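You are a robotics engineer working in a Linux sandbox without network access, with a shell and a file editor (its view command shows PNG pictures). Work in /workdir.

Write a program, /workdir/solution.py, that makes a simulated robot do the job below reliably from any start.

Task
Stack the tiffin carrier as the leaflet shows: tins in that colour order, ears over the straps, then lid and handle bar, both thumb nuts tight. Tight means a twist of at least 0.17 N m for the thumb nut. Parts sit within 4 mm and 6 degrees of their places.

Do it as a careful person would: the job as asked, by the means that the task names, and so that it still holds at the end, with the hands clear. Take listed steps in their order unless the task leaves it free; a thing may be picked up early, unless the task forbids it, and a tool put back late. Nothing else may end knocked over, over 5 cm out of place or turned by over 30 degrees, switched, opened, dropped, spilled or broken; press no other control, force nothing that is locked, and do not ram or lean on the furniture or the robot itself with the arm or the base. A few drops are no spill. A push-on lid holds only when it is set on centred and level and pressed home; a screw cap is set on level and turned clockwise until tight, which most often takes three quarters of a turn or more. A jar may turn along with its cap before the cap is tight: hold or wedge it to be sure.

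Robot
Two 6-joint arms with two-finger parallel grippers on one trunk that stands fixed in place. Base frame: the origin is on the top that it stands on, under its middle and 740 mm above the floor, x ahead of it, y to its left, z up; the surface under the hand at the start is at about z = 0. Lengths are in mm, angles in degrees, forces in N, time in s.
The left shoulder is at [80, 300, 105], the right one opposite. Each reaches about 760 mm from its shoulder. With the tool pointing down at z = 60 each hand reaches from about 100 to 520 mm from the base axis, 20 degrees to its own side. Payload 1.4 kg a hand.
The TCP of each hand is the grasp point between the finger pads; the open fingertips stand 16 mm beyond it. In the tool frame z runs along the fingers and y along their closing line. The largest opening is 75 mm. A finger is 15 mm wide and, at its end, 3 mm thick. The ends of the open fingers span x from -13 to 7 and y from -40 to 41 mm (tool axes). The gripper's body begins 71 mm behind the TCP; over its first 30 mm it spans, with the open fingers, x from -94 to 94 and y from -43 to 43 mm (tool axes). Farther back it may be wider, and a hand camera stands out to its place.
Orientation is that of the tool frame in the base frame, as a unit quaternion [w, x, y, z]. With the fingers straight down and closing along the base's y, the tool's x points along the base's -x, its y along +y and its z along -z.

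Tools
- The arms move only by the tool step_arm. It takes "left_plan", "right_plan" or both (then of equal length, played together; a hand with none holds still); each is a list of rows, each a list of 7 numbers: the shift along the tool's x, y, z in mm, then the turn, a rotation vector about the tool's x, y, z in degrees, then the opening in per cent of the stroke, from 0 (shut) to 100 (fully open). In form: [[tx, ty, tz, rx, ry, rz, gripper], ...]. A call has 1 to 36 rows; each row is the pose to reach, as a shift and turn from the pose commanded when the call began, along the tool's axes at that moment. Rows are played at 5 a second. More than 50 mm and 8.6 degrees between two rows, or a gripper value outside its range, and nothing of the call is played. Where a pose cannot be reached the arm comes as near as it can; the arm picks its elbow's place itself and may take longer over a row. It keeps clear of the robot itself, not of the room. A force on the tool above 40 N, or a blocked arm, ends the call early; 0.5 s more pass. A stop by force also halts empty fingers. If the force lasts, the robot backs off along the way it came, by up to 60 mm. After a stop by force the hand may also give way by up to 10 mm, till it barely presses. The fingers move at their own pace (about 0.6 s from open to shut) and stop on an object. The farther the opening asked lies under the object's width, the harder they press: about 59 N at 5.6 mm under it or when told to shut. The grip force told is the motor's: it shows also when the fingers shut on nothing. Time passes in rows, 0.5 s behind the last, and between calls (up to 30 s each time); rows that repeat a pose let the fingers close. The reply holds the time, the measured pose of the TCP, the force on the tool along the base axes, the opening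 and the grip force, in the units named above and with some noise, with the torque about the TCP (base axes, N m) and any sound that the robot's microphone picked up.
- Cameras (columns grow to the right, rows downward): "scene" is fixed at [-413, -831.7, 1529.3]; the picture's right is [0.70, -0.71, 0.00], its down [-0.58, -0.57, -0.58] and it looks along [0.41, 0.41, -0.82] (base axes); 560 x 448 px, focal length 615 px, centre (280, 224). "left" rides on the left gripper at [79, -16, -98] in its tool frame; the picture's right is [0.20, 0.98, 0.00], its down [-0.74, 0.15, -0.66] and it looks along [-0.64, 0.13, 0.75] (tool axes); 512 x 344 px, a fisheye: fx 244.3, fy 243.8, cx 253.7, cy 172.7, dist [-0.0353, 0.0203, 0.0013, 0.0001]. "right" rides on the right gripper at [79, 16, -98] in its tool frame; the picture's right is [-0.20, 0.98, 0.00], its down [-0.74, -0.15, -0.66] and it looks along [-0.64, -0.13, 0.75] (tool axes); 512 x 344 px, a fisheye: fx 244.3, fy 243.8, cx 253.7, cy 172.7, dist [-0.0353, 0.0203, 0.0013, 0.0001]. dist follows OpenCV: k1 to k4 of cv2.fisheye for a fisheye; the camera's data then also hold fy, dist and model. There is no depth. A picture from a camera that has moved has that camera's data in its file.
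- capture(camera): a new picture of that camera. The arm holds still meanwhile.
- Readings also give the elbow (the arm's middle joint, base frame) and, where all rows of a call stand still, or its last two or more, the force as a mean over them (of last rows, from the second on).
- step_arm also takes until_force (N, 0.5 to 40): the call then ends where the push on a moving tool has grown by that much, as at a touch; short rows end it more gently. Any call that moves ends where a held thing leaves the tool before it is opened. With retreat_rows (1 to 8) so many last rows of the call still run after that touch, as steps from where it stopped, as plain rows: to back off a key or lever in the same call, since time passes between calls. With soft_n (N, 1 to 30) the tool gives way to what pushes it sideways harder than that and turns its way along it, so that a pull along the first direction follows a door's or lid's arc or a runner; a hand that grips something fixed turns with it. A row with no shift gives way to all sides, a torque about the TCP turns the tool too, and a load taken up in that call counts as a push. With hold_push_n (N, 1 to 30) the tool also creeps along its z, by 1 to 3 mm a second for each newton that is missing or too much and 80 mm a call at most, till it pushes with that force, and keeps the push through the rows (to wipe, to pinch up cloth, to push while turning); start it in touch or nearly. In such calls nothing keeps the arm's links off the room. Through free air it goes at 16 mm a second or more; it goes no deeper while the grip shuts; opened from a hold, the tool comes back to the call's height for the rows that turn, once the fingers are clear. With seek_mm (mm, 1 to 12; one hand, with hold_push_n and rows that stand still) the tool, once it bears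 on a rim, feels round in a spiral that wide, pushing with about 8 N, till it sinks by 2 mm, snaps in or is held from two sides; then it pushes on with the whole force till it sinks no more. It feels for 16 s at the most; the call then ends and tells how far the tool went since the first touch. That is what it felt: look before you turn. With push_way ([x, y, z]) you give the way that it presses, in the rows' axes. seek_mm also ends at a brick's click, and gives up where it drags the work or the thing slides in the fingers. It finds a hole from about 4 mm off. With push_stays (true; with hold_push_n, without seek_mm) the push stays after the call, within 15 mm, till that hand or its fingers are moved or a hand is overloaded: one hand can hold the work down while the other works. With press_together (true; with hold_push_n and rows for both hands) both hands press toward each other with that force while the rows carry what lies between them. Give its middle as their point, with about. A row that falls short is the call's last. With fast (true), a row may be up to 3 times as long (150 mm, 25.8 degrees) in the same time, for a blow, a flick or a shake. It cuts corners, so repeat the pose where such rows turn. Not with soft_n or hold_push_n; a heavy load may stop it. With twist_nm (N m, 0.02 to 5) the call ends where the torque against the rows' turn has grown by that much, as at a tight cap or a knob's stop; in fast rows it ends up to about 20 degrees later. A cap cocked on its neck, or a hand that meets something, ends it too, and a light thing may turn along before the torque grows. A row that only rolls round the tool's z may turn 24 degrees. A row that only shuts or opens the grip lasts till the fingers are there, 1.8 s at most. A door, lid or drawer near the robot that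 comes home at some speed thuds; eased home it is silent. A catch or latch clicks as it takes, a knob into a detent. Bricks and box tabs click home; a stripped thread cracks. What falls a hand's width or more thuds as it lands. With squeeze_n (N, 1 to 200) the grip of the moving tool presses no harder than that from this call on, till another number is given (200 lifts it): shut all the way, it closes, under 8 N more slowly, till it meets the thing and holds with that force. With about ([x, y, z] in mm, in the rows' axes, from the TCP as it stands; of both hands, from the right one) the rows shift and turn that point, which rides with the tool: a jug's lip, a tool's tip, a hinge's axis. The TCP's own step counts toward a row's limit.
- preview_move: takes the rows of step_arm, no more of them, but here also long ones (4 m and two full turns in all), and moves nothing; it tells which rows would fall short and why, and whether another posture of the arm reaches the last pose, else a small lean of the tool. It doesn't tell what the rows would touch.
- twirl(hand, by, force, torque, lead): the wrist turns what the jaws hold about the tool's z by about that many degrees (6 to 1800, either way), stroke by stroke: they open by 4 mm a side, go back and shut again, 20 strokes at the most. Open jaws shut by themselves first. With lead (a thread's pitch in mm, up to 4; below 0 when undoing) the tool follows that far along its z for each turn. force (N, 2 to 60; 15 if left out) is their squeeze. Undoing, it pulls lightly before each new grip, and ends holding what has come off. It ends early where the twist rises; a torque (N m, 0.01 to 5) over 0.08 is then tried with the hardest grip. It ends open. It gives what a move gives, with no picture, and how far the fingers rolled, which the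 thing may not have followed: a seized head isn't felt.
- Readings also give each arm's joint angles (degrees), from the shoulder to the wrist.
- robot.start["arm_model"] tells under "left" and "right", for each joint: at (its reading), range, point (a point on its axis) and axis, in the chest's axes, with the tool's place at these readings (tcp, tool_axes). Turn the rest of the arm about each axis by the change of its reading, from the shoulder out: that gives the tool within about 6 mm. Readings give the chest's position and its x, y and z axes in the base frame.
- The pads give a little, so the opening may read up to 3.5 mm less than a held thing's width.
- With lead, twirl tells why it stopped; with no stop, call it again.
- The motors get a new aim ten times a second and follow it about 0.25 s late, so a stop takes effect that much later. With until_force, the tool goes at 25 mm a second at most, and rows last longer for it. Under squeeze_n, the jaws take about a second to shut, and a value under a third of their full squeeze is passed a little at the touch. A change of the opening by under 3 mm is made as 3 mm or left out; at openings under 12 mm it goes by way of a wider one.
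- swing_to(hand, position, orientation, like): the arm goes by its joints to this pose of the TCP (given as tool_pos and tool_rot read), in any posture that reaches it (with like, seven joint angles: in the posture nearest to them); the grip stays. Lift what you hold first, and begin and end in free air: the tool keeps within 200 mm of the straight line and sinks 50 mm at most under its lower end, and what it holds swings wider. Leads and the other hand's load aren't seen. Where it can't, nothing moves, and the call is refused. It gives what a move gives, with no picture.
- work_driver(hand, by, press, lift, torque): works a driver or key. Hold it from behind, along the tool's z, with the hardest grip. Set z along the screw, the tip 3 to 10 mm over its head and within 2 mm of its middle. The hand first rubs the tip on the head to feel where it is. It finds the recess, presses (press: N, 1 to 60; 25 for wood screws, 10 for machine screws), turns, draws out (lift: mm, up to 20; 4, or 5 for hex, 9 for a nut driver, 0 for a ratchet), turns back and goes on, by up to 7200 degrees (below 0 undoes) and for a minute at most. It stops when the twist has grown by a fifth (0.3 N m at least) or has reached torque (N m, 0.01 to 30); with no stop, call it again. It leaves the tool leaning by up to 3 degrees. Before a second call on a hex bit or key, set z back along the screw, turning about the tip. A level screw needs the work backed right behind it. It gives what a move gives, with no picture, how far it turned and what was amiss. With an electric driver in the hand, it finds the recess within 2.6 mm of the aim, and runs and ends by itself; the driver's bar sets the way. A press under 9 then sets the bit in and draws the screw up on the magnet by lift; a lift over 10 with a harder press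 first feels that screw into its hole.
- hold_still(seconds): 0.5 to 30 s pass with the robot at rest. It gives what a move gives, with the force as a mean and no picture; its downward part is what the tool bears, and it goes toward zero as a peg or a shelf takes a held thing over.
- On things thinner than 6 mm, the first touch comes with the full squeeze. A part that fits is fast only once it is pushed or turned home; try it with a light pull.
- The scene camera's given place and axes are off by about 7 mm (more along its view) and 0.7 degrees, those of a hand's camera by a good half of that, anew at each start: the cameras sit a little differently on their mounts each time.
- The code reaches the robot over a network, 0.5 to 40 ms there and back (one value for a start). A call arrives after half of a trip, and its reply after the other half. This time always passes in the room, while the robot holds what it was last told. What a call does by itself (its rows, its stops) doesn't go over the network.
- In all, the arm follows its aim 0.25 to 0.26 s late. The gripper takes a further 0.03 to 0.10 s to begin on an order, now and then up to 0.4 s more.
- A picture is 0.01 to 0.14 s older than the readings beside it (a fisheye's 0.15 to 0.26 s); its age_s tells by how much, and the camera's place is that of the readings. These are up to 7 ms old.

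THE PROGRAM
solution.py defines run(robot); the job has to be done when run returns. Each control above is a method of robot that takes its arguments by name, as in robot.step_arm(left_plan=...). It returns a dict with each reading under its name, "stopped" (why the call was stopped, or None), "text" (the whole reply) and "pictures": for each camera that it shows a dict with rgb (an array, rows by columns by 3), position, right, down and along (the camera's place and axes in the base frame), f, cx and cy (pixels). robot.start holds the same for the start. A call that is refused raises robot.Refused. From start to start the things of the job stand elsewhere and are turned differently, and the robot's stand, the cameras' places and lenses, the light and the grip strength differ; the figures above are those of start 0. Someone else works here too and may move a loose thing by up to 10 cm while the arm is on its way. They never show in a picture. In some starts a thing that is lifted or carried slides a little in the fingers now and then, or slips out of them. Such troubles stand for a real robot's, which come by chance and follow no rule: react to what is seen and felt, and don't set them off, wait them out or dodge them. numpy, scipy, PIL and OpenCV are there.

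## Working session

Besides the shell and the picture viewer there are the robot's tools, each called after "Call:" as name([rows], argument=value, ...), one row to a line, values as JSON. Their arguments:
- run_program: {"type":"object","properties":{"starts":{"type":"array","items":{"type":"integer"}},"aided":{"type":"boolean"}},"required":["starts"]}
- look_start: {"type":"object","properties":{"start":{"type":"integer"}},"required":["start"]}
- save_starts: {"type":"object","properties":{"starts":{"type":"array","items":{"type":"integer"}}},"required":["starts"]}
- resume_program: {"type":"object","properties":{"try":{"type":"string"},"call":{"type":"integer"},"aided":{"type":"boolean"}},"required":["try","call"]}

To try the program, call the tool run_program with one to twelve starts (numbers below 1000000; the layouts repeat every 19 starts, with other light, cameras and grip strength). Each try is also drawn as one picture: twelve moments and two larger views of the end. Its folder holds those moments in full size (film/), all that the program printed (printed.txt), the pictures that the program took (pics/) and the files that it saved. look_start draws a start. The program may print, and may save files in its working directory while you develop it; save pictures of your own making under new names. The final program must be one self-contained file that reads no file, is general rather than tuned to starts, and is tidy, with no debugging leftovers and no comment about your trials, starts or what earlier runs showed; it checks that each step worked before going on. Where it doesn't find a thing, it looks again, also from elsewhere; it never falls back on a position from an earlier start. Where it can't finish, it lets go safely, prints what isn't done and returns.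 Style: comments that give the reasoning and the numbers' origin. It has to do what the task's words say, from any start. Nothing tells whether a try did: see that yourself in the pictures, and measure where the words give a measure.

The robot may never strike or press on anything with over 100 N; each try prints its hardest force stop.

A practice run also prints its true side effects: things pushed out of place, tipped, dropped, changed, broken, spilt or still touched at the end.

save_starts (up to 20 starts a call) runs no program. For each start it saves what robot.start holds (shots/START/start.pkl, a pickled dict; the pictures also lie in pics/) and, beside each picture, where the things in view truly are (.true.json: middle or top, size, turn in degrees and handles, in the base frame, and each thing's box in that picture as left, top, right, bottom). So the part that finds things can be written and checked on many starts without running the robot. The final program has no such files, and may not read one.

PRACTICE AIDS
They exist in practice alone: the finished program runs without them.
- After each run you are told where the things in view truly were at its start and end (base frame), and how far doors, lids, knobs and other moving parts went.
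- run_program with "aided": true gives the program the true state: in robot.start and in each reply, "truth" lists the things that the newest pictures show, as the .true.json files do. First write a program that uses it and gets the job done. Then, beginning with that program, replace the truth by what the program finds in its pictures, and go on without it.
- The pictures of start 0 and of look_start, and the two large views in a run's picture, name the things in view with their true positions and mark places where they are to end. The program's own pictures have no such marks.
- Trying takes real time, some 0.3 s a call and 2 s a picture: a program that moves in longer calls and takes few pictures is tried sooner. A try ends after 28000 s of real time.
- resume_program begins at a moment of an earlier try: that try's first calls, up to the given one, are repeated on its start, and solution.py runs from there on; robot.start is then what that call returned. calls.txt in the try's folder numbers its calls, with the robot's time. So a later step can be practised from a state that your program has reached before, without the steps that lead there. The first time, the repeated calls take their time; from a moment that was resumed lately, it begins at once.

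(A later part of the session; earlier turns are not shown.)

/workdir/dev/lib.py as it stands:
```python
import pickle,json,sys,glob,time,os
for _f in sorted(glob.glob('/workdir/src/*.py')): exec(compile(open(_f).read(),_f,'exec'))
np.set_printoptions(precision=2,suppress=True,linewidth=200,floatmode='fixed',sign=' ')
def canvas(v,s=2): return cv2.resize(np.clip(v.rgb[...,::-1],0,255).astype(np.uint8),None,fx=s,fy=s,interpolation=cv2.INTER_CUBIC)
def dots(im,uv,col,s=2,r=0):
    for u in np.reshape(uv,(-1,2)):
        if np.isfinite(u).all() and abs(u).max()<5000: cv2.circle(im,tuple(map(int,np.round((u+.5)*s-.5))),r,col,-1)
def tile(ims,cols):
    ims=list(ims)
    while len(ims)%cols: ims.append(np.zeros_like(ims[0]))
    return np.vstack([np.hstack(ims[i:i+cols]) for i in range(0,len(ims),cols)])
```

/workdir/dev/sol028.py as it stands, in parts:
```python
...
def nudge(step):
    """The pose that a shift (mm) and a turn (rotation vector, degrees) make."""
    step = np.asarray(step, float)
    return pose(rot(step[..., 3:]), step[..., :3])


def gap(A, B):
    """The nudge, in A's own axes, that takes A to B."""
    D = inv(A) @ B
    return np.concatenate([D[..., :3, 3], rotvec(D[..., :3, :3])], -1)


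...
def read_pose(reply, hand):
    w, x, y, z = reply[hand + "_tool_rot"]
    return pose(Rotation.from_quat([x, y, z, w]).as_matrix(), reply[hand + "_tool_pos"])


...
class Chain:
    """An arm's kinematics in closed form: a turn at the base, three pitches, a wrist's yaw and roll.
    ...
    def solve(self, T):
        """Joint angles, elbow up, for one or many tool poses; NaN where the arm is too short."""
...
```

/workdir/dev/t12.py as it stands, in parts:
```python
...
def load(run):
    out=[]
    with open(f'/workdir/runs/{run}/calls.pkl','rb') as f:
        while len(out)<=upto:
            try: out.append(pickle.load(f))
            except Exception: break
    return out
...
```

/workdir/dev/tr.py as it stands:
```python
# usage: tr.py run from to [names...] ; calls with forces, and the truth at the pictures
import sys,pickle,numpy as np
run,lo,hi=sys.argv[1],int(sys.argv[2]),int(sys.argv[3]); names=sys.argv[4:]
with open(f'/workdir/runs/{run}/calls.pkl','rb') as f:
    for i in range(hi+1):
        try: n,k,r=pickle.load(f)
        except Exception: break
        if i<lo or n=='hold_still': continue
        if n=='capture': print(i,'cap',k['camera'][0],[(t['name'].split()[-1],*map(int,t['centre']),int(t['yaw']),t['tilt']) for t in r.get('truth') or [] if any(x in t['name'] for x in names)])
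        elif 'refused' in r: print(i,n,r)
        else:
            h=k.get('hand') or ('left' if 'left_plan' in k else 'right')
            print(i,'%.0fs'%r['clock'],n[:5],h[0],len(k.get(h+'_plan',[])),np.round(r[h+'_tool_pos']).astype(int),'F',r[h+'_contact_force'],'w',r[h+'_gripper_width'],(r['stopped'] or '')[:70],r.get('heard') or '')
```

```bash
cd /workdir && for d in runs/028_*; do echo -n "$d: "; grep -a " settle " $d/dev.txt | awk '{printf "%s ", $4}'; echo; done; grep -ah " settle 11" runs/028_*/dev.txt | head -40; sed -n '/CHECKPOINT 9/,$p' runs/028_start49/dev.txt | grep -av "REL\|NOTE" | cut -c1-220 | head -70
```

```text
runs/028_start38: 1 11 7 1 10 7 3 7 0 1 2 5 7 8 0 1 1 1 0 1 11 5 11 11 11 1 1 4 
runs/028_start41: 1 9 11 1 4 5 0 2 0 7 2 6 0 6 1 2 3 1 2 0 2 2 9 11 1 2 3 
runs/028_start42: 1 4 9 3 8 2 1 2 3 1 3 4 1 1 7 1 2 1 0 0 9 2 1 1 1 3 
runs/028_start44: 1 11 2 1 11 0 0 0 11 11 1 2 1 0 11 11 3 4 0 11 0 0 11 11 11 1 0 
runs/028_start45: 1 5 4 2 4 4 1 3 0 2 1 3 1 2 3 2 0 11 1 1 4 4 4 11 1 0 
runs/028_start46: 1 9 0 2 4 7 1 4 0 4 1 11 0 11 4 9 0 2 2 1 11 2 11 11 1 0 
runs/028_start48: 0 11 1 1 1 1 6 2 1 0 1 11 2 3 2 3 2 11 2 2 3 2 2 1 1 1 1 2 3 3 
runs/028_start49: 1 9 0 1 10 3 1 11 0 1 1 7 4 3 2 1 1 1 1 1 11 11 11 11 1 11 1 11 3 11 4 2 
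runs/028_start50: 1 5 1 3 2 0 0 2 0 1 5 9 1 1 9 1 4 0 0 2 2 11 11 11 4 5 1 
runs/028_start51: 1 11 3 1 11 0 0 11 2 1 2 5 0 3 2 2 5 4 1 0 11 2 1 1 1 
runs/028_start54: 2 11 2 1 3 4 4 11 2 1 1 8 0 11 4 3 11 3 2 0 11 11 11 2 3 1 
runs/028_start56: 0 11 
98 157s settle 11 [-3.48 -2.13 -0.75  0.49 -0.77 -0.80]
771 1173s settle 11 [-1.81 -3.12 -2.29  0.16 -0.21  0.05]
828 1219s settle 11 [-0.87 -3.77 -1.13  0.35 -0.17  0.16]
860 1244s settle 11 [-1.32 -1.99 -1.84  0.06 -0.23  0.31]
892 1270s settle 11 [-0.71 -1.84 -2.02  0.05 -0.10  0.39]
131 190s settle 11 [-0.31 -0.05 -1.02  0.20 -0.05 -0.14]
831 1240s settle 11 [-1.36 -0.74 -0.62  0.14 -0.22 -0.06]
58 85s settle 11 [-2.43 -2.96 -0.88  0.88 -0.61 -0.54]
132 155s settle 11 [-3.91 -2.86 -0.18  0.60 -0.91 -0.78]
212 239s settle 11 [-2.50 -1.03 -0.05  0.36 -0.63 -0.14]
252 270s settle 11 [-0.83 -0.50 -0.78  0.25 -0.26  0.05]
315 339s settle 11 [-0.10  2.87 -0.39 -0.72  0.20  0.23]
418 438s settle 11 [ 0.73 -3.44 -1.81  0.50  0.03  0.14]
668 879s settle 11 [1.28 1.09 0.82 0.02 0.01 0.09]
869 1232s settle 11 [-5.69  2.54 -2.31 -0.56 -0.69  0.16]
899 1255s settle 11 [-4.72  1.94 -1.88 -0.41 -0.64  0.04]
937 1298s settle 11 [-3.16 -2.23 -0.20  0.02 -0.39 -0.20]
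549 814s settle 11 [-1.34 -0.61  1.93 -0.05 -0.25  0.08]
812 1233s settle 11 [ 1.82 -1.52  0.98  0.08  0.18 -0.11]
260 305s settle 11 [-0.87  0.92 -0.52 -0.09 -0.23 -0.46]
294 341s settle 11 [-3.86  3.88 -0.80 -1.03 -0.61  0.24]
747 1135s settle 11 [-3.32  0.33 -0.60 -0.14 -0.28  0.05]
804 1185s settle 11 [-0.37 -0.42 -1.45  0.05  0.00 -0.03]
834 1222s settle 11 [ 1.51 -1.50  1.15  0.17  0.19 -0.06]
98 154s settle 11 [-1.91  1.53 -2.40 -0.36 -0.79  0.05]
314 386s settle 11 [-4.16  0.64 -1.62 -0.14 -0.75  0.29]
410 482s settle 11 [-3.87  2.19 -0.95 -0.51 -0.74 -0.38]
238 274s settle 11 [-2.48 -0.69 -1.08  0.41 -0.64 -0.43]
791 1148s settle 11 [ 0.10 -2.20 -0.87  0.13  0.00  0.04]
823 1175s settle 11 [ 0.80 -2.53 -0.13  0.17  0.11 -0.08]
861 1217s settle 11 [-1.10 -2.23 -0.73  0.17 -0.10  0.08]
886 1279s settle 11 [  8.50 -54.12  17.97  10.77   1.64  -1.45]
954 1374s settle 11 [39.74 39.62  7.92 -8.45  7.70  1.25]
1022 1469s settle 11 [20.93 46.75 12.67 -9.78  3.64  0.41]
1092 1565s settle 11 [ -0.66  55.87   9.53 -10.96  -0.59   0.94]
735 1180s settle 11 [-0.08 -0.67 -2.67  0.25  0.21  0.08]
769 1212s settle 11 [ 0.35 -0.51 -0.87  0.18  0.01  0.04]
801 1237s settle 11 [-1.24 -0.23 -1.22  0.05 -0.03 -0.37]
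91 155s settle 11 [-2.46 -0.96 -1.92  0.28 -0.74 -0.24]
155 220s settle 11 [-1.96 -0.22 -1.75  0.14 -0.45 -0.17]
750 1104s CHECKPOINT 9
751 1108s best r 2025 room 3.9 margin 24.9 cost 3.6 [ 20.00  -9.00   7.00 -27.00   2.00 -38.00]
754 1113s look r 0.4 lid3:0.85/50/12 tin1:0.88/39/11 nut7:0.86/65/1 bar6:0.91/42/2 fra4:0.82/23/5 lea5:1.00/25/2 | 
756 1116s settle 1 [-0.22  0.01  0.86  0.08 -0.06 -0.07]
757 1117s press F [1.4, 1.3, 9.8] T [-0.01, 0.06, -0.01] Tz 0.016 w 12.6 0.1 q [ 21 -11  18 -35   2 -37] 
757 1117s [-4.53 -0.94 -4.66] lean 25.189108966337216
760 1122s look l 0.5 lid3:0.82/53/5 tin1:0.83/28/9 nut7:0.82/65/1 lea5:0.95/35/1 | bar6:0.60/40/-1 nut8:0.74/25/-1
779 1139s look l 0.7 lid3:0.84/48/20 tin1:0.83/27/4 tin0:0.68/20/14 nut7:0.87/51/4 fra4:0.75/25/5 lea5:0.93/42/6 | bar6:0.56/43/-1
779 1139s TRUTH  [('handl', [360.0, -143.0, 179.0], -68.0, 0), ('thumb', [333.0, -79.0, 170.0], -165.0, 0), ('thumb', [385.0, -206.0, 170.0], -179.0, 0)]
779 1139s turned 0.2
791 1148s settle 11 [ 0.10 -2.20 -0.87  0.13  0.00  0.04]
807 1161s twist [ 0.03  0.15  0.00  0.05  0.04  0.01  0.09  0.25  0.08  0.09  0.10  0.29  0.02 -0.01  0.03] friction 0.08
811 1165s look l 0.8 lid3:0.88/46/9 tin1:0.83/34/4 tin0:0.62/19/6 nut7:0.71/67/0 bar6:0.61/42/7M fra4:0.71/22/9 lea5:0.93/42/5 | 
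811 1165s TRUTH  [('handl', [360.0, -142.0, 179.0], -68.0, 0), ('thumb', [333.0, -79.0, 170.0], 176.0, 0), ('thumb', [385.0, -206.0, 170.0], -179.0, 0)]
811 1165s turned 0.9
823 1175s settle 11 [ 0.80 -2.53 -0.13  0.17  0.11 -0.08]
837 1186s twist [0.39 0.38 0.17 0.07 0.11 0.23 0.23 0.22 0.34 0.47 0.29 0.22 0.38] friction 0.08
841 1189s look l 0.7 lid3:0.79/46/13 tin1:0.79/26/3M tin0:0.76/23/3 nut7:0.85/66/0 fra4:0.80/25/4 lea5:0.93/42/3 | bar6:0.33/25/-1 nut8:0.83/51/-1
841 1189s TRUTH  [('handl', [362.0, -144.0, 179.0], -72.0, 0), ('thumb', [340.0, -79.0, 170.0], 153.0, 0), ('thumb', [383.0, -209.0, 170.0], 177.0, 0)]
841 1189s turned 4.5
844 1196s CHECKPOINT 10
844 1196s best l 1036 room 12.2 margin 13.1 cost 5.7 [-63.00  28.00 -31.00 -26.00   1.00 -80.00]
848 1206s look l 0.4 lid3:0.90/39/7 tin1:0.88/30/13 tin0:0.65/18/4 nut7:0.86/66/1 bar6:0.83/33/15 nut8:0.93/53/2 lea5:1.00/24/4 | 
861 1217s settle 11 [-1.10 -2.23 -0.73  0.17 -0.10  0.08]
862 1219s press F [-2.8, 4.1, 7.2] T [0.0, -0.11, 0.01] Tz 0.036 w 14.1 0.0 q [-63  28 -21 -34   0 -80] 
862 1219s [ 2.77  0.02 -4.40] lean 29.48415402333552
863 1223s SETBACK the right arm stopped (stopped in row 19 (left hand): the arm was blocked (hand on something outside); the commanded pose is now the measured one) ['tighten', 'tighten', 'reach', 'travel', 'follow', 'le
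868 1236s best l 1082 room 12.9 margin 23.6 cost 6.8 [-65.00  21.00 -16.00 -46.00   3.00 -71.00]
873 1247s look l 0.2 lid3:0.94/33/6 nut7:0.96/28/8 bar6:0.89/33/8 nut8:0.94/55/1 | 
886 1279s settle 11 [  8.50 -54.12  17.97  10.77   1.64  -1.45]
887 1281s press F [-2.3, 2.8, -0.4] T [-0.13, -0.09, 0.05] Tz -0.022 w 14.4 0.1 q [-65  16  -5 -62   4 -74] 
887 1281s [ 12.63 -10.17  60.23] lean 40.797450280774825
890 1286s look r 0.6 lid3:0.80/47/3 tin1:0.90/49/10 tin2:0.84/35/2 nut8:0.97/66/1 fra4:0.67/43/4 lea5:1.00/35/6 | tin0:0.55/27/-1 bar6:0.59/32/-1
909 1302s look r 0.4 lid3:0.88/46/4 tin1:0.82/58/6 tin2:0.76/39/2 tin0:0.64/23/2 nut8:0.97/66/0 fra4:0.71/62/3 lea5:1.00/35/2 | 
909 1302s TRUTH  [('handl', [362.0, -144.0, 179.0], -72.0, 0), ('thumb', [340.0, -79.0, 170.0], 153.0, 0), ('thumb', [383.0, -209.0, 170.0], 177.0, 0)]
909 1302s turned 0.2
910 1303s settle 1 [ 0.15  0.05  0.26  0.13 -0.15 -0.13]
926 1315s twist [0.03 0.02 0.04 0.10 0.10 0.12 0.18 0.14 0.13 0.10 0.12 0.11 0.11 0.14 0.08] friction 0.06
930 1319s look r 0.9 lea5:0.95/35/2 | lid3:0.12/40/-1 tin1:0.21/45/-1 tin2:0.22/43/-1 tin0:0.40/23/-1 nut8:0.17/66/-1 fra4:0.17/64/-1
932 1321s look r 0.7 lid3:0.77/42/14 tin1:0.70/41/10 tin2:0.80/44/1 tin0:0.65/29/4 nut8:1.00/51/2 bar6:0.86/19/5 fra4:0.84/59/2 lea5:0.97/33/2 | 
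932 1321s TRUTH  [('handl', [372.0, -132.0, 179.0], -88.0, 0), ('thumb', [369.0, -63.0, 170.0], 136.0, 0), ('thumb', [373.0, -200.0, 170.0], 150.0, 0)]
932 1321s turned 17.0
935 1329s SETBACK the thumb nut doesn't get tight ['tighten', 'tighten']
938 1337s best l 1084 room 11.9 margin 33.4 cost 6.6 [-56.00  13.00  -4.00 -57.00   9.00  49.00]
941 1342s look l 0.4 lid3:0.67/31/4 tin1:0.81/30/11 tin0:0.75/22/2 nut7:1.00/70/1 bar6:0.71/49/30 nut8:0.95/63/2 fra4:0.75/31/1 lea5:0.94/29/1 | 
954 1374s settle 11 [39.74 39.62  7.92 -8.45  7.70  1.25]
955 1376s press F [-1.0, -0.6, 2.0] T [0.01, -0.01, 0.0] Tz 0.012 w 14.4 0.0 q [-56   9   6 -75  11  46] 
955 1376s [ 13.19 -10.84  48.47] lean 49.6169091478713
958 1382s look r 0.5 lid3:0.80/49/3 tin1:0.84/61/9 tin2:0.79/40/2 tin0:0.67/22/1 nut8:1.00/66/1 bar6:0.68/39/5 fra4:0.57/45/2 lea5:1.00/34/4 | 
977 1397s look r 0.7 lid3:0.81/41/3 tin1:0.74/60/8 tin2:0.80/44/1 tin0:0.63/25/1 nut8:0.89/65/0 bar6:0.75/34/3 lea5:1.00/32/1 | fra4:0.50/60/-1
977 1397s TRUTH  [('handl', [372.0, -133.0, 179.0], -88.0, 0), ('thumb', [369.0, -64.0, 170.0], 137.0, 0), ('thumb', [374.0, -200.0, 170.0], 150.0, 0)]
977 1397s turned 0.2
978 1399s settle 1 [-0.78 -0.44  0.27  0.02 -0.17 -0.22]
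994 1411s twist [0.08 0.12 0.27 0.13 0.28 0.13 0.24 0.14 0.10 0.11 0.15 0.18 0.10 0.10 0.15] friction 0.05
998 1415s look r 1.4 lea5:0.97/32/1 | lid3:0.27/46/-1 tin1:0.16/62/-1 tin2:0.15/45/-1 tin0:0.37/25/-1 nut8:0.17/66/-1 bar6:0.22/44/-1 fra4:0.14/78/-1
1000 1417s look r 0.9 nut8:0.98/52/11 bar6:0.67/43/10 nut7:0.90/19/2 fra4:0.86/56/5 lea5:1.00/31/1 | lid3:0.52/46/-1 tin1:0.34/85/-1 tin2:0.59/30/-1 tin0:0.35/46/-1
1000 1417s TRUTH  [('handl', [384.0, -124.0, 179.0], -103.0, 0), ('thumb', [400.0, -56.0, 170.0], 121.0, 0), ('thumb', [368.0, -190.0, 170.0], 127.0, 0)]
1000 1417s turned 15.0
1003 1425s SETBACK the thumb nut doesn't get tight ['tighten', 'tighten']
1006 1432s best l 1066 room 14.3 margin 30.8 cost 6.6 [-50.00  15.00  -7.00 -51.00   2.00  69.00]
1009 1438s look l 0.5 lid3:0.86/41/3 tin1:0.71/53/8 tin2:0.84/35/4 bar6:0.76/48/4 nut8:0.96/65/4 nut7:0.95/66/1 fra4:0.67/74/2 lea5:0.92/35/4 | tin0:0.41/39/-1
1022 1469s settle 11 [20.93 46.75 12.67 -9.78  3.64  0.41]
1023 1471s press F [0.9, -1.1, 2.1] T [-0.07, 0.01, -0.02] Tz -0.033 w 14.4 0.0 q [-49  11   3 -69   1  68] 
1023 1471s [ 17.26 -12.07  54.87] lean 43.5480787299137
1026 1476s look r 0.4 lid3:0.76/49/5 tin1:0.95/61/6 tin2:0.82/43/2 tin0:0.75/26/0 nut8:0.97/66/1 bar6:0.64/42/5 fra4:0.83/50/4 lea5:1.00/29/4 | nut7:0.59/20/-1
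1045 1492s look r 0.4 lid3:0.67/44/4 tin1:0.90/40/3 tin2:0.78/43/2 tin0:0.73/24/2 nut8:0.98/65/1 bar6:0.67/43/1 fra4:0.84/58/1 lea5:0.97/31/0 | nut7:0.71/22/-1
1045 1492s TRUTH  [('handl', [384.0, -124.0, 179.0], -103.0, 0), ('thumb', [400.0, -56.0, 170.0], 121.0, 0), ('thumb', [368.0, -190.0, 170.0], 127.0, 0)]
1045 1492s turned 0.1
1048 1495s settle 3 [-0.80  0.46 -0.40 -0.05  0.09 -0.09]
1064 1507s twist [0.20 0.22 0.19 0.15 0.15 0.27 0.14 0.18 0.09 0.21 0.18 0.11 0.23 0.14 0.14] friction 0.06
```

```bash
cd /workdir && cat > /tmp/pl.py <<'EOF'
import sys,glob,pickle,numpy as np
np.set_printoptions(precision=1,suppress=True,linewidth=200)
out=[]
for d in sorted(glob.glob('/workdir/runs/02[5678]*')):
    L=[l.split(None,2) for l in open(d+'/dev.txt',errors='replace') if ' press F' in l]
    C=[]
    with open(d+'/calls.pkl','rb') as f:
        while True:
            try: n,k,r=pickle.load(f); r.pop('pictures',0); C.append((n,k,r))
            except Exception: break
    for n,t,rest in L:
        n=int(n)
        if n+1>=len(C): continue
        _,k,r=C[n]; h='left' if 'left_plan' in k else 'right'
        if h+'_plan' not in k: continue
        row=np.array(k[h+'_plan'][-1]); k2=C[n+1][1]; o='left' if h=='right' else 'right'
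        out.append((np.linalg.norm(row[:3]),np.linalg.norm(row[3:6]),d[-11:],h[0],len(k2.get(o+'_plan',[])),r[h+'_contact_force'],C[n+1][2][h+'_contact_force'],(C[n+1][2]['stopped'] or '')[:30]))
for o in sorted(out)[::-1][:16]: print('%.0f mm %.1f deg'%o[:2],*o[2:])
print(np.percentile([o[0] for o in out],[10,50,75,90]))
EOF
python3 /tmp/pl.py; python3 dev/tr.py 028_start49 860 868 | cut -c1-200
```

```text
81 mm 13.1 deg 028_start45 l 19 [1.1, -0.9, 9.8] [1.8, -1.1, 9.1] 
81 mm 15.7 deg 028_start38 l 18 [-1.7, 1.5, 7.2] [-1.4, 2.5, 6.7] 
81 mm 15.3 deg /026_start2 l 21 [1.4, 0.4, 14.6] [1.1, 0.4, 12.9] 
80 mm 12.9 deg /027_start7 l 19 [1.4, -1.3, 8.8] [1.0, -0.6, 8.5] 
80 mm 16.2 deg 027_start36 l 19 [0.2, 0.6, 8.3] [-0.8, 0.9, 8.6] 
79 mm 16.0 deg /026_start4 l 20 [0.3, -2.2, 13.4] [1.0, -1.3, 12.3] 
79 mm 14.6 deg /026_start6 l 17 [-1.5, 2.3, 7.6] [-1.1, 1.3, 8.2] 
79 mm 13.6 deg 028_start45 l 18 [0.8, -2.0, 9.6] [0.3, -2.3, 8.7] 
79 mm 16.1 deg 028_start42 l 20 [-0.2, 1.7, 8.8] [-0.6, -1.1, 9.5] 
79 mm 14.3 deg 027_start22 l 20 [-1.1, 0.8, 8.2] [-0.8, 1.0, 8.6] 
78 mm 15.0 deg 026_start13 l 18 [0.9, -1.2, 8.8] [-1.0, -0.9, 9.3] 
77 mm 15.4 deg 027_start16 l 20 [-1.3, -1.5, 8.0] [-1.9, 1.0, 7.9] 
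77 mm 13.4 deg /027_start7 l 18 [0.8, -0.1, 9.4] [0.1, -0.4, 9.5] 
77 mm 14.3 deg 026_start13 l 21 [0.5, -0.9, 10.9] [0.9, 0.5, 10.7] 
76 mm 14.9 deg 027_start22 l 19 [-1.4, 0.4, 9.3] [-2.4, 0.4, 8.9] 
76 mm 15.3 deg 027_start34 l 19 [0.1, 0.1, 11.1] [0.0, 0.9, 10.6] 
[38.8 63.1 75.  78.8]
860 1216s step_ l 1 [ 327 -125  158] F [0.6, 1.8, -1.9] w 14.4  
861 1217s step_ l 1 [ 327 -125  158] F [-0.4, 0.0, -1.2] w 14.4  
862 1219s step_ l 6 [ 327 -123  152] F [-2.8, 4.1, 7.2] w 14.1  
863 1223s step_ r 19 [ 371 -226  231] F [1.1, 0.3, 1.5] w 37.0 stopped in row 19 (left hand): the arm was blocked (hand on something  
866 1228s step_ l 2 [ 332 -128  159] F [0.2, 0.1, 1.8] w 28.5  
867 1229s step_ l 6 [ 342 -140  244] F [-0.7, 1.8, -3.3] w 28.5  
868 1236s step_ l 27 [331 367 278] F [0.7, -0.8, -1.0] w 28.5  
```

```bash
cd /workdir && for r in 48 51 50 44; do echo "== $r"; grep -av "REL\|NOTE\|TRUTH" runs/028_start$r/dev.txt | grep -a -B7 "SETBACK" | cut -c1-210; done
```

```text
== 48
80 138s closed tin 2.5 52.2 [ 1.04  0.17  0.22 -0.07  0.11  0.13]
83 141s look r 0.3 tin0:0.98/123/1 lid3:0.90/18/3 tin1:0.66/124/4 lea5:0.92/24/4 fra4:0.76/94/3 | 
83 141s in hand [ 1.21  0.07  0.50  0.74 -0.29 -0.75] [0.64 0.47 0.73 0.27 0.20 0.37] sag [-0.01 -0.05 -0.07  0.07  0.00  0.02]
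86 145s look r 0.3 tin0:0.98/123/0 tin1:0.87/45/5 lea5:1.00/47/4 bar6:0.88/24/4 | 
98 154s settle 11 [-1.91  1.53 -2.40 -0.36 -0.79  0.05]
100 155s look r 0.2 tin0:0.97/124/0 tin1:0.81/52/1 lea5:0.98/47/1 bar6:0.77/24/3 | 
103 159s look r 0.3 tin0:0.94/123/0 tin1:0.91/41/4 lea5:0.98/42/1 bar6:0.71/19/3 | 
103 159s SETBACK the frame isn't where it was ['stack_tin', 'mate', 'offer', 'watch']
--
138 203s settle 1 [-1.98  0.06 -0.70 -0.10 -0.46  0.04]
140 204s look r 0.4 tin0:0.99/123/0 tin1:0.88/22/1 fra4:0.81/19/12 lea5:0.98/47/4 bar6:0.94/34/1 | 
143 208s look r 0.3 tin0:0.98/123/0 lea5:0.98/44/1 bar6:0.97/30/1 | 
145 210s aim [6.3, 3.3, 1.0] h 5.1
147 211s look r 0.3 tin0:0.98/123/0 lea5:1.00/43/0 bar6:1.00/31/2 | 
147 211s aim [0.5] h 4.6
150 213s look r 0.3 tin0:0.98/121/0 lea5:0.98/44/1 bar6:0.97/30/1 | 
150 213s SETBACK the frame isn't where it was ['stack_tin', 'mate', 'offer', 'watch']
== 51
345 406s look r 0.3 lid3:0.94/48/2 bar6:0.62/50/4 fra4:0.86/20/2 lea5:1.00/50/1 | 
348 409s look r 0.3 lid3:0.95/53/2 bar6:0.65/52/3 lea5:1.00/58/2 | 
348 409s   sits handle bar True [ 0.99  0.26  3.84  2.81  3.48 -0.07] rise 8.2
351 414s look r 0.2 lid3:0.93/57/2 bar6:0.86/62/21 lea5:1.00/36/3 | tin1:0.59/37/-1 fra4:0.44/33/-1
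351 414s   sits handle bar True [-0.59 -0.12  2.73  1.41  3.17  0.31] rise 6.7
354 417s look r 0.5 lid3:0.78/53/2 tin1:0.81/24/3 tin2:0.76/36/2 bar6:0.70/64/4M lea5:0.98/44/1 | tin0:0.43/35/-1 fra4:0.38/79/-1
354 417s   sits handle bar True [-0.51 -0.13  2.13  1.24  2.98  0.26] rise 5.9
354 417s SETBACK the handle bar doesn't sit right ['put_bar', 'lower']
== 50
118 166s look r 0.3 tin0:0.90/98/3 tin1:0.94/84/1 fra4:0.65/57/2 lea5:0.97/32/3 | 
122 172s look r 0.2 tin0:0.93/119/5 tin2:0.96/153/2 tin1:0.95/83/2 fra4:0.89/116/6 lea5:1.00/50/2 | bar6:0.45/20/-1
122 172s   sits tin True [-1.12 -0.89 -0.83 -0.01  0.31 -0.32] rise -0.5
122 172s CHECKPOINT 3
122 172s order [1.00 0.99]
122 172s best r 212 room 13.1 margin 13.4 cost 1.2 [ 51.00  24.00 -31.00 -17.00 -26.00 -46.00]
122 172s best r 213 room 13.0 margin 12.6 cost 0.5 [ 49.00  24.00 -32.00 -16.00 -19.00 -38.00]
122 172s SETBACK there is no clear way for the right arm ['stack_tin', 'bring', 'take', 'travel']
124 179s order [1.00 0.99]
124 179s best r 218 room 14.1 margin 12.3 cost 0.8 [ 50.00  25.00 -33.00 -15.00 -23.00 -43.00]
124 179s best r 211 room 13.1 margin 12.5 cost 0.4 [ 49.00  24.00 -32.00 -15.00 -18.00 -37.00]
124 179s SETBACK there is no clear way for the right arm ['stack_tin', 'bring', 'take', 'travel']
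== 44
173 192s CHECKPOINT 4
173 192s order [0.99]
173 192s best r 268 room 12.7 margin 12.5 cost 0.0 [ 33.00 -18.00  10.00 -14.00   9.00  23.00]
173 192s best r 245 room 12.2 margin 14.5 cost 0.0 [ 33.00 -19.00  11.00 -16.00   8.00  19.00]
176 198s look r 0.5 tin2:0.94/160/5 bar6:1.00/57/3 nut8:0.97/72/1 nut7:0.90/61/0 | nut7:0.58/74/-1
177 200s settle 0 [ 1.08  0.01  1.06 -0.05  0.29  0.06]
178 201s closed tin 3.5 57.2 [-0.17 -0.53  0.12 -0.03 -0.06  0.00]
179 202s SETBACK the right arm stopped (stopped in row 5 (right hand): the held thing left the tool; the commanded pose is now the measured one) ['stack_tin', 'bring', 'take', 'lift', 'rise', 'glide', 'follow',
--
429 455s set down [227.04   3.86   8.83] 0.05574406290079992
431 456s look l 0.3 tin1:0.64/20/1 nut7:0.97/68/1 fra4:0.83/59/5 lea5:0.97/38/5 | 
432 460s best r 539 room 12.6 margin 12.2 cost 0.0 [ 34.00  -7.00   1.00 -14.00  12.00  33.00]
432 460s best r 483 room 13.3 margin 12.0 cost 0.0 [ 33.00  -8.00   1.00 -14.00  15.00  39.00]
435 466s look r 0.1 nut7:0.91/65/4 | 
439 470s settle 3 [ 0.06 -1.01  0.40  0.24 -0.13  0.01]
440 472s closed thumb nut 22.7 57.1 [-0.23  0.83 -0.66 -0.24  0.13 -0.01]
441 473s SETBACK the right arm stopped (stopped in row 6 (right hand): the held thing left the tool; the commanded pose is now the measured one) ['screw_on', 'bring', 'take', 'lift', 'rise', 'glide', 'follow', 
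```

```bash
cd /workdir && export OMP_NUM_THREADS=1 && cat > /tmp/pl.py <<'EOF'
exec(open('/workdir/dev/lib.py').read())
np.set_printoptions(precision=1,suppress=True,linewidth=200)
out=[]
for d in sorted(glob.glob('/workdir/runs/02[345678]*')):
    L=[l.split(None,2) for l in open(d+'/dev.txt',errors='replace') if ' press F' in l]
    C=[]
    with open(d+'/calls.pkl','rb') as f:
        while True:
            try: n,k,r=pickle.load(f); r.pop('pictures',0); C.append((n,k,r))
            except Exception: break
    if 'arm_model' not in C[0][2]: continue
    for n,t,rest in L:
        n=int(n)
        if n+1>=len(C): continue
        _,k,r=C[n]; h='left' if 'left_plan' in k else 'right'
        if h+'_plan' not in k: continue
        ch=Chain(C[0][2],h)
        row=np.array(k[h+'_plan'][-1]); k2=C[n+1][1]; o='left' if h=='right' else 'right'
        sent=read_pose(C[n-1][2],h)@nudge(row[:6]); now=read_pose(r,h); g=gap(now,sent)
        out.append((np.linalg.norm(g[:3]),np.linalg.norm(g[3:6]),d[-11:],h[0],(ch.solve(sent)-ch.solve(now)).round(1).tolist(),(sent-now)[:3,3].round().tolist(),(read_pose(C[n+1][2],h)-now)[:3,3].round(1).tolist(),(C[n+1][2]['stopped'] or '')[:30]))
for i,o in enumerate(sorted(out)[::-1]):
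    if i<14 or o[-1]: print(i,'%.0f mm %.1f deg'%o[:2],*o[2:])
print(len(out), np.abs([o[4] for o in out]).max(0))
EOF
python3 /tmp/pl.py; grep -a "blocked" runs/0*/dev.txt | grep -a NOTE | cut -c1-150 | head -20; python3 - <<'EOF'
import pickle
with open('/workdir/runs/028_start49/calls.pkl','rb') as f:
    for i in range(864): n,k,r=pickle.load(f)
print(r['text'])
EOF
```

```text
0 96 mm 17.3 deg /024_start1 l [0.3, 3.1, 3.0, 11.2, 0.1, -0.7] [-18.0, 34.0, -88.0] [-0.1, 0.1, -0.3] 
1 82 mm 15.3 deg /024_start1 l [0.2, 2.8, 2.6, 11.0, 1.4, -2.5] [-9.0, 17.0, -80.0] [0.0, 0.0, 0.1] 
2 80 mm 16.2 deg 024_start14 l [-0.2, 2.9, 2.0, 11.2, 1.3, -0.3] [-30.0, 36.0, -65.0] [0.0, -0.1, -0.1] 
3 79 mm 15.4 deg 024_start14 l [0.1, 2.7, 2.4, 10.7, -2.5, 1.7] [-20.0, 25.0, -72.0] [-0.3, -0.4, 0.1] 
4 76 mm 13.1 deg /027_start7 l [-0.4, 3.0, 2.6, 7.8, 1.0, -0.8] [-21.0, 18.0, -71.0] [0.1, 0.1, -0.1] 
5 76 mm 12.7 deg 028_start45 l [0.3, 3.5, 2.5, 7.1, 2.9, -2.1] [-11.0, 23.0, -71.0] [0.0, -0.1, -0.2] 
6 76 mm 15.1 deg /026_start2 l [-0.4, 2.9, 3.9, 8.0, 1.6, -2.7] [-31.0, 35.0, -59.0] [-0.3, -0.1, -0.1] 
7 75 mm 13.9 deg /026_start6 l [0.5, 3.9, 2.6, 7.2, -1.0, 1.0] [-12.0, 35.0, -65.0] [0.2, -0.2, 0.3] 
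8 74 mm 14.1 deg 028_start38 l [0.4, 4.4, 1.8, 7.4, -0.8, 1.9] [-13.0, 30.0, -66.0] [0.3, 0.1, 0.0] 
9 74 mm 15.0 deg /026_start4 l [0.2, 4.1, 2.9, 7.3, 1.7, -2.1] [-12.0, 38.0, -62.0] [-0.2, 0.1, -0.2] 
10 73 mm 13.2 deg 028_start45 l [0.3, 3.6, 1.9, 7.5, -0.4, 1.0] [-18.0, 27.0, -66.0] [0.2, 0.1, -0.1] 
11 73 mm 12.8 deg /027_start7 l [-0.3, 2.4, 3.5, 6.6, 0.4, -1.5] [-23.0, 27.0, -63.0] [-0.2, -0.1, 0.0] 
12 73 mm 13.9 deg 028_start44 l [-0.3, 2.8, 2.6, 8.4, 1.2, -1.9] [-21.0, 34.0, -61.0] [-1.0, -0.2, -0.2] 
13 72 mm 13.6 deg 027_start33 l [-0.1, 4.8, 2.2, 6.5, 2.0, -1.7] [-23.0, 24.0, -64.0] [-0.4, -0.5, 0.0] 
28 65 mm 12.3 deg 028_start49 l [0.4, 4.4, 2.4, 5.3, -1.9, 1.0] [-15.0, 25.0, -58.0] [4.1, -4.9, 6.1] stopped in row 19 (left hand):
78 [  0.6   4.8   3.9  11.2   6.5   2.7]
runs/024_start14/dev.txt:867 1276s NOTE step_arm {'stopped': 'stopped in row 6 (left hand): the arm was blocked (hand on something outside); the comma
runs/024_start14/dev.txt:879 1297s NOTE step_arm {'stopped': 'stopped in row 6 (left hand): the arm was blocked (hand on something outside); the comma
runs/028_start49/dev.txt:863 1223s NOTE step_arm {'stopped': 'stopped in row 19 (left hand): the arm was blocked (hand on something outside); the comm
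clock: 1223.3
left_tool_pos: [331.1, -127.9, 157.9]
left_tool_rot: [0.249, 0.917, 0.307, 0.044]
left_contact_force: [0.6, 0.4, -0.2]
left_torque: [-0.06, -0.07, 0.0]
left_gripper_width: 14.4
left_finger_force: 0.0
left_joint angles: [62.8, 27.9, 0.0, 68.5, 54.4, 90.7, -80.4]
left_elbow: [126.1, 172.0, 337.9]
right_tool_pos: [370.8, -226.2, 231.1]
right_tool_rot: [0.233, -0.638, 0.73, 0.076]
right_contact_force: [1.1, 0.3, 1.5]
right_torque: [0.0, 0.02, 0.04]
right_gripper_width: 37.0
right_finger_force: 0.0
right_joint angles: [9.4, 0.1, 0.0, 81.0, 79.6, 68.8, -69.2]
right_elbow: [80.1, -297.0, 369.1]
right joints allow a turn about the tool's z of: [200.0, -40.0]
chest position: [0.1, 0.0, 105.0]
chest axes: [[1.0, 0.0, 0.0], [0.0, 1.0, 0.0], [0.0, 0.0, 1.0]]
stops so far: 1
stopped in row 19 (left hand): the arm was blocked (hand on something outside); the commanded pose is now the measured one
```

```bash
cd /workdir && export OMP_NUM_THREADS=1 && cat > /tmp/pl.py <<'EOF'
exec(open('/workdir/dev/lib.py').read())
out=[]
for d in sorted(glob.glob('/workdir/runs/02[45678]*')):
    C=[]
    with open(d+'/calls.pkl','rb') as f:
        while True:
            try: n,k,r=pickle.load(f); r.pop('pictures',0); C.append((n,k,r))
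            except Exception: break
    if 'arm_model' not in C[0][2] or C[0][2]['clock']>0: continue
    for h in('left','right'):
        ch=Chain(C[0][2],h); sent=read_pose(C[0][2],h); last=None
        for i,(n,k,r) in enumerate(C):
            if 'refused' in r or h+'_tool_pos' not in r: continue
            if h+'_plan' in k: sent=sent@nudge(k[h+'_plan'][-1][:6])
            if n=='swing_to' and k['hand']==h: sent=read_pose({h+'_tool_pos':k['position'],h+'_tool_rot':k['orientation']},h)
            blocked='blocked' in (r.get('stopped') or '') and h in r['stopped']
            now=read_pose(last if blocked else r,h); lag=ch.solve(sent)-ch.solve(now)
            if blocked or (h+'_plan' in k and not r['stopped'] and np.abs(lag).max()>3.5): out.append((abs(lag[1]),d[-11:],i,h[0],lag.round(1).tolist(),'%.0f'%np.linalg.norm(gap(now,sent)[:3]),ch.solve(now).round().tolist(),blocked))
            if r.get('stopped'): sent=read_pose(r,h)
            last=r
for i,o in enumerate(sorted(out)[::-1]):
    if i<10 or o[-1]: print(i,*o[1:])
print(len(out), np.abs([o[4] for o in out if not o[-1]]).max(0))
EOF
python3 /tmp/pl.py
```

```text
0 026_start16 339 r [0.0, 5.4, 2.8, -2.2, 1.6, 0.1] 35 [34.0, -9.0, 7.0, -18.0, 15.0, 9.0] False
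1 026_start16 254 r [-0.3, 5.3, 3.0, -2.3, 1.4, 1.1] 36 [38.0, -9.0, 7.0, -18.0, 10.0, 5.0] False
2 026_start16 260 r [-0.4, 5.1, 3.6, -5.2, 2.7, 1.9] 39 [38.0, -9.0, 7.0, -17.0, 11.0, 7.0] False
3 026_start16 424 r [0.3, 5.0, 2.9, -2.1, 1.5, 0.0] 34 [33.0, -13.0, 11.0, -23.0, 17.0, 9.0] False
4 /026_start8 80 r [-1.0, 4.8, -6.6, 6.5, 2.3, 1.0] 4 [16.0, 7.0, 14.0, -49.0, -4.0, -6.0] False
5 026_start16 345 r [0.1, 4.8, 3.6, -5.1, 3.9, 1.1] 37 [34.0, -10.0, 8.0, -18.0, 16.0, 10.0] False
6 026_start16 288 r [-0.6, 4.5, 4.1, -5.5, 3.4, 0.1] 38 [36.0, -10.0, 8.0, -17.0, 13.0, 9.0] False
7 026_start16 295 r [-0.6, 4.5, 4.1, -5.5, 3.5, 0.3] 38 [36.0, -10.0, 8.0, -18.0, 13.0, 9.0] False
8 026_start16 372 r [0.4, 4.5, 4.0, -5.9, 3.7, 2.2] 38 [34.0, -12.0, 11.0, -21.0, 17.0, 11.0] False
9 026_start16 290 r [-0.6, 4.5, 4.2, -5.6, 3.4, 0.0] 38 [36.0, -10.0, 8.0, -17.0, 13.0, 9.0] False
290 024_start14 867 l [0.1, 3.5, 3.2, 12.3, 0.8, -0.9] 101 [-44.0, -2.0, 46.0, -118.0, -1.0, 16.0] True
329 028_start49 863 l [0.2, 3.3, 2.9, 5.0, -2.2, 1.0] 61 [-63.0, 28.0, -21.0, -34.0, 0.0, -80.0] True
361 024_start14 879 l [-0.0, 3.3, 3.5, 11.8, -0.5, -0.8] 100 [-51.0, -1.0, 41.0, -110.0, 5.0, 12.0] True
518 [  1.60   5.40   8.10  11.30   6.10   4.60]
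```

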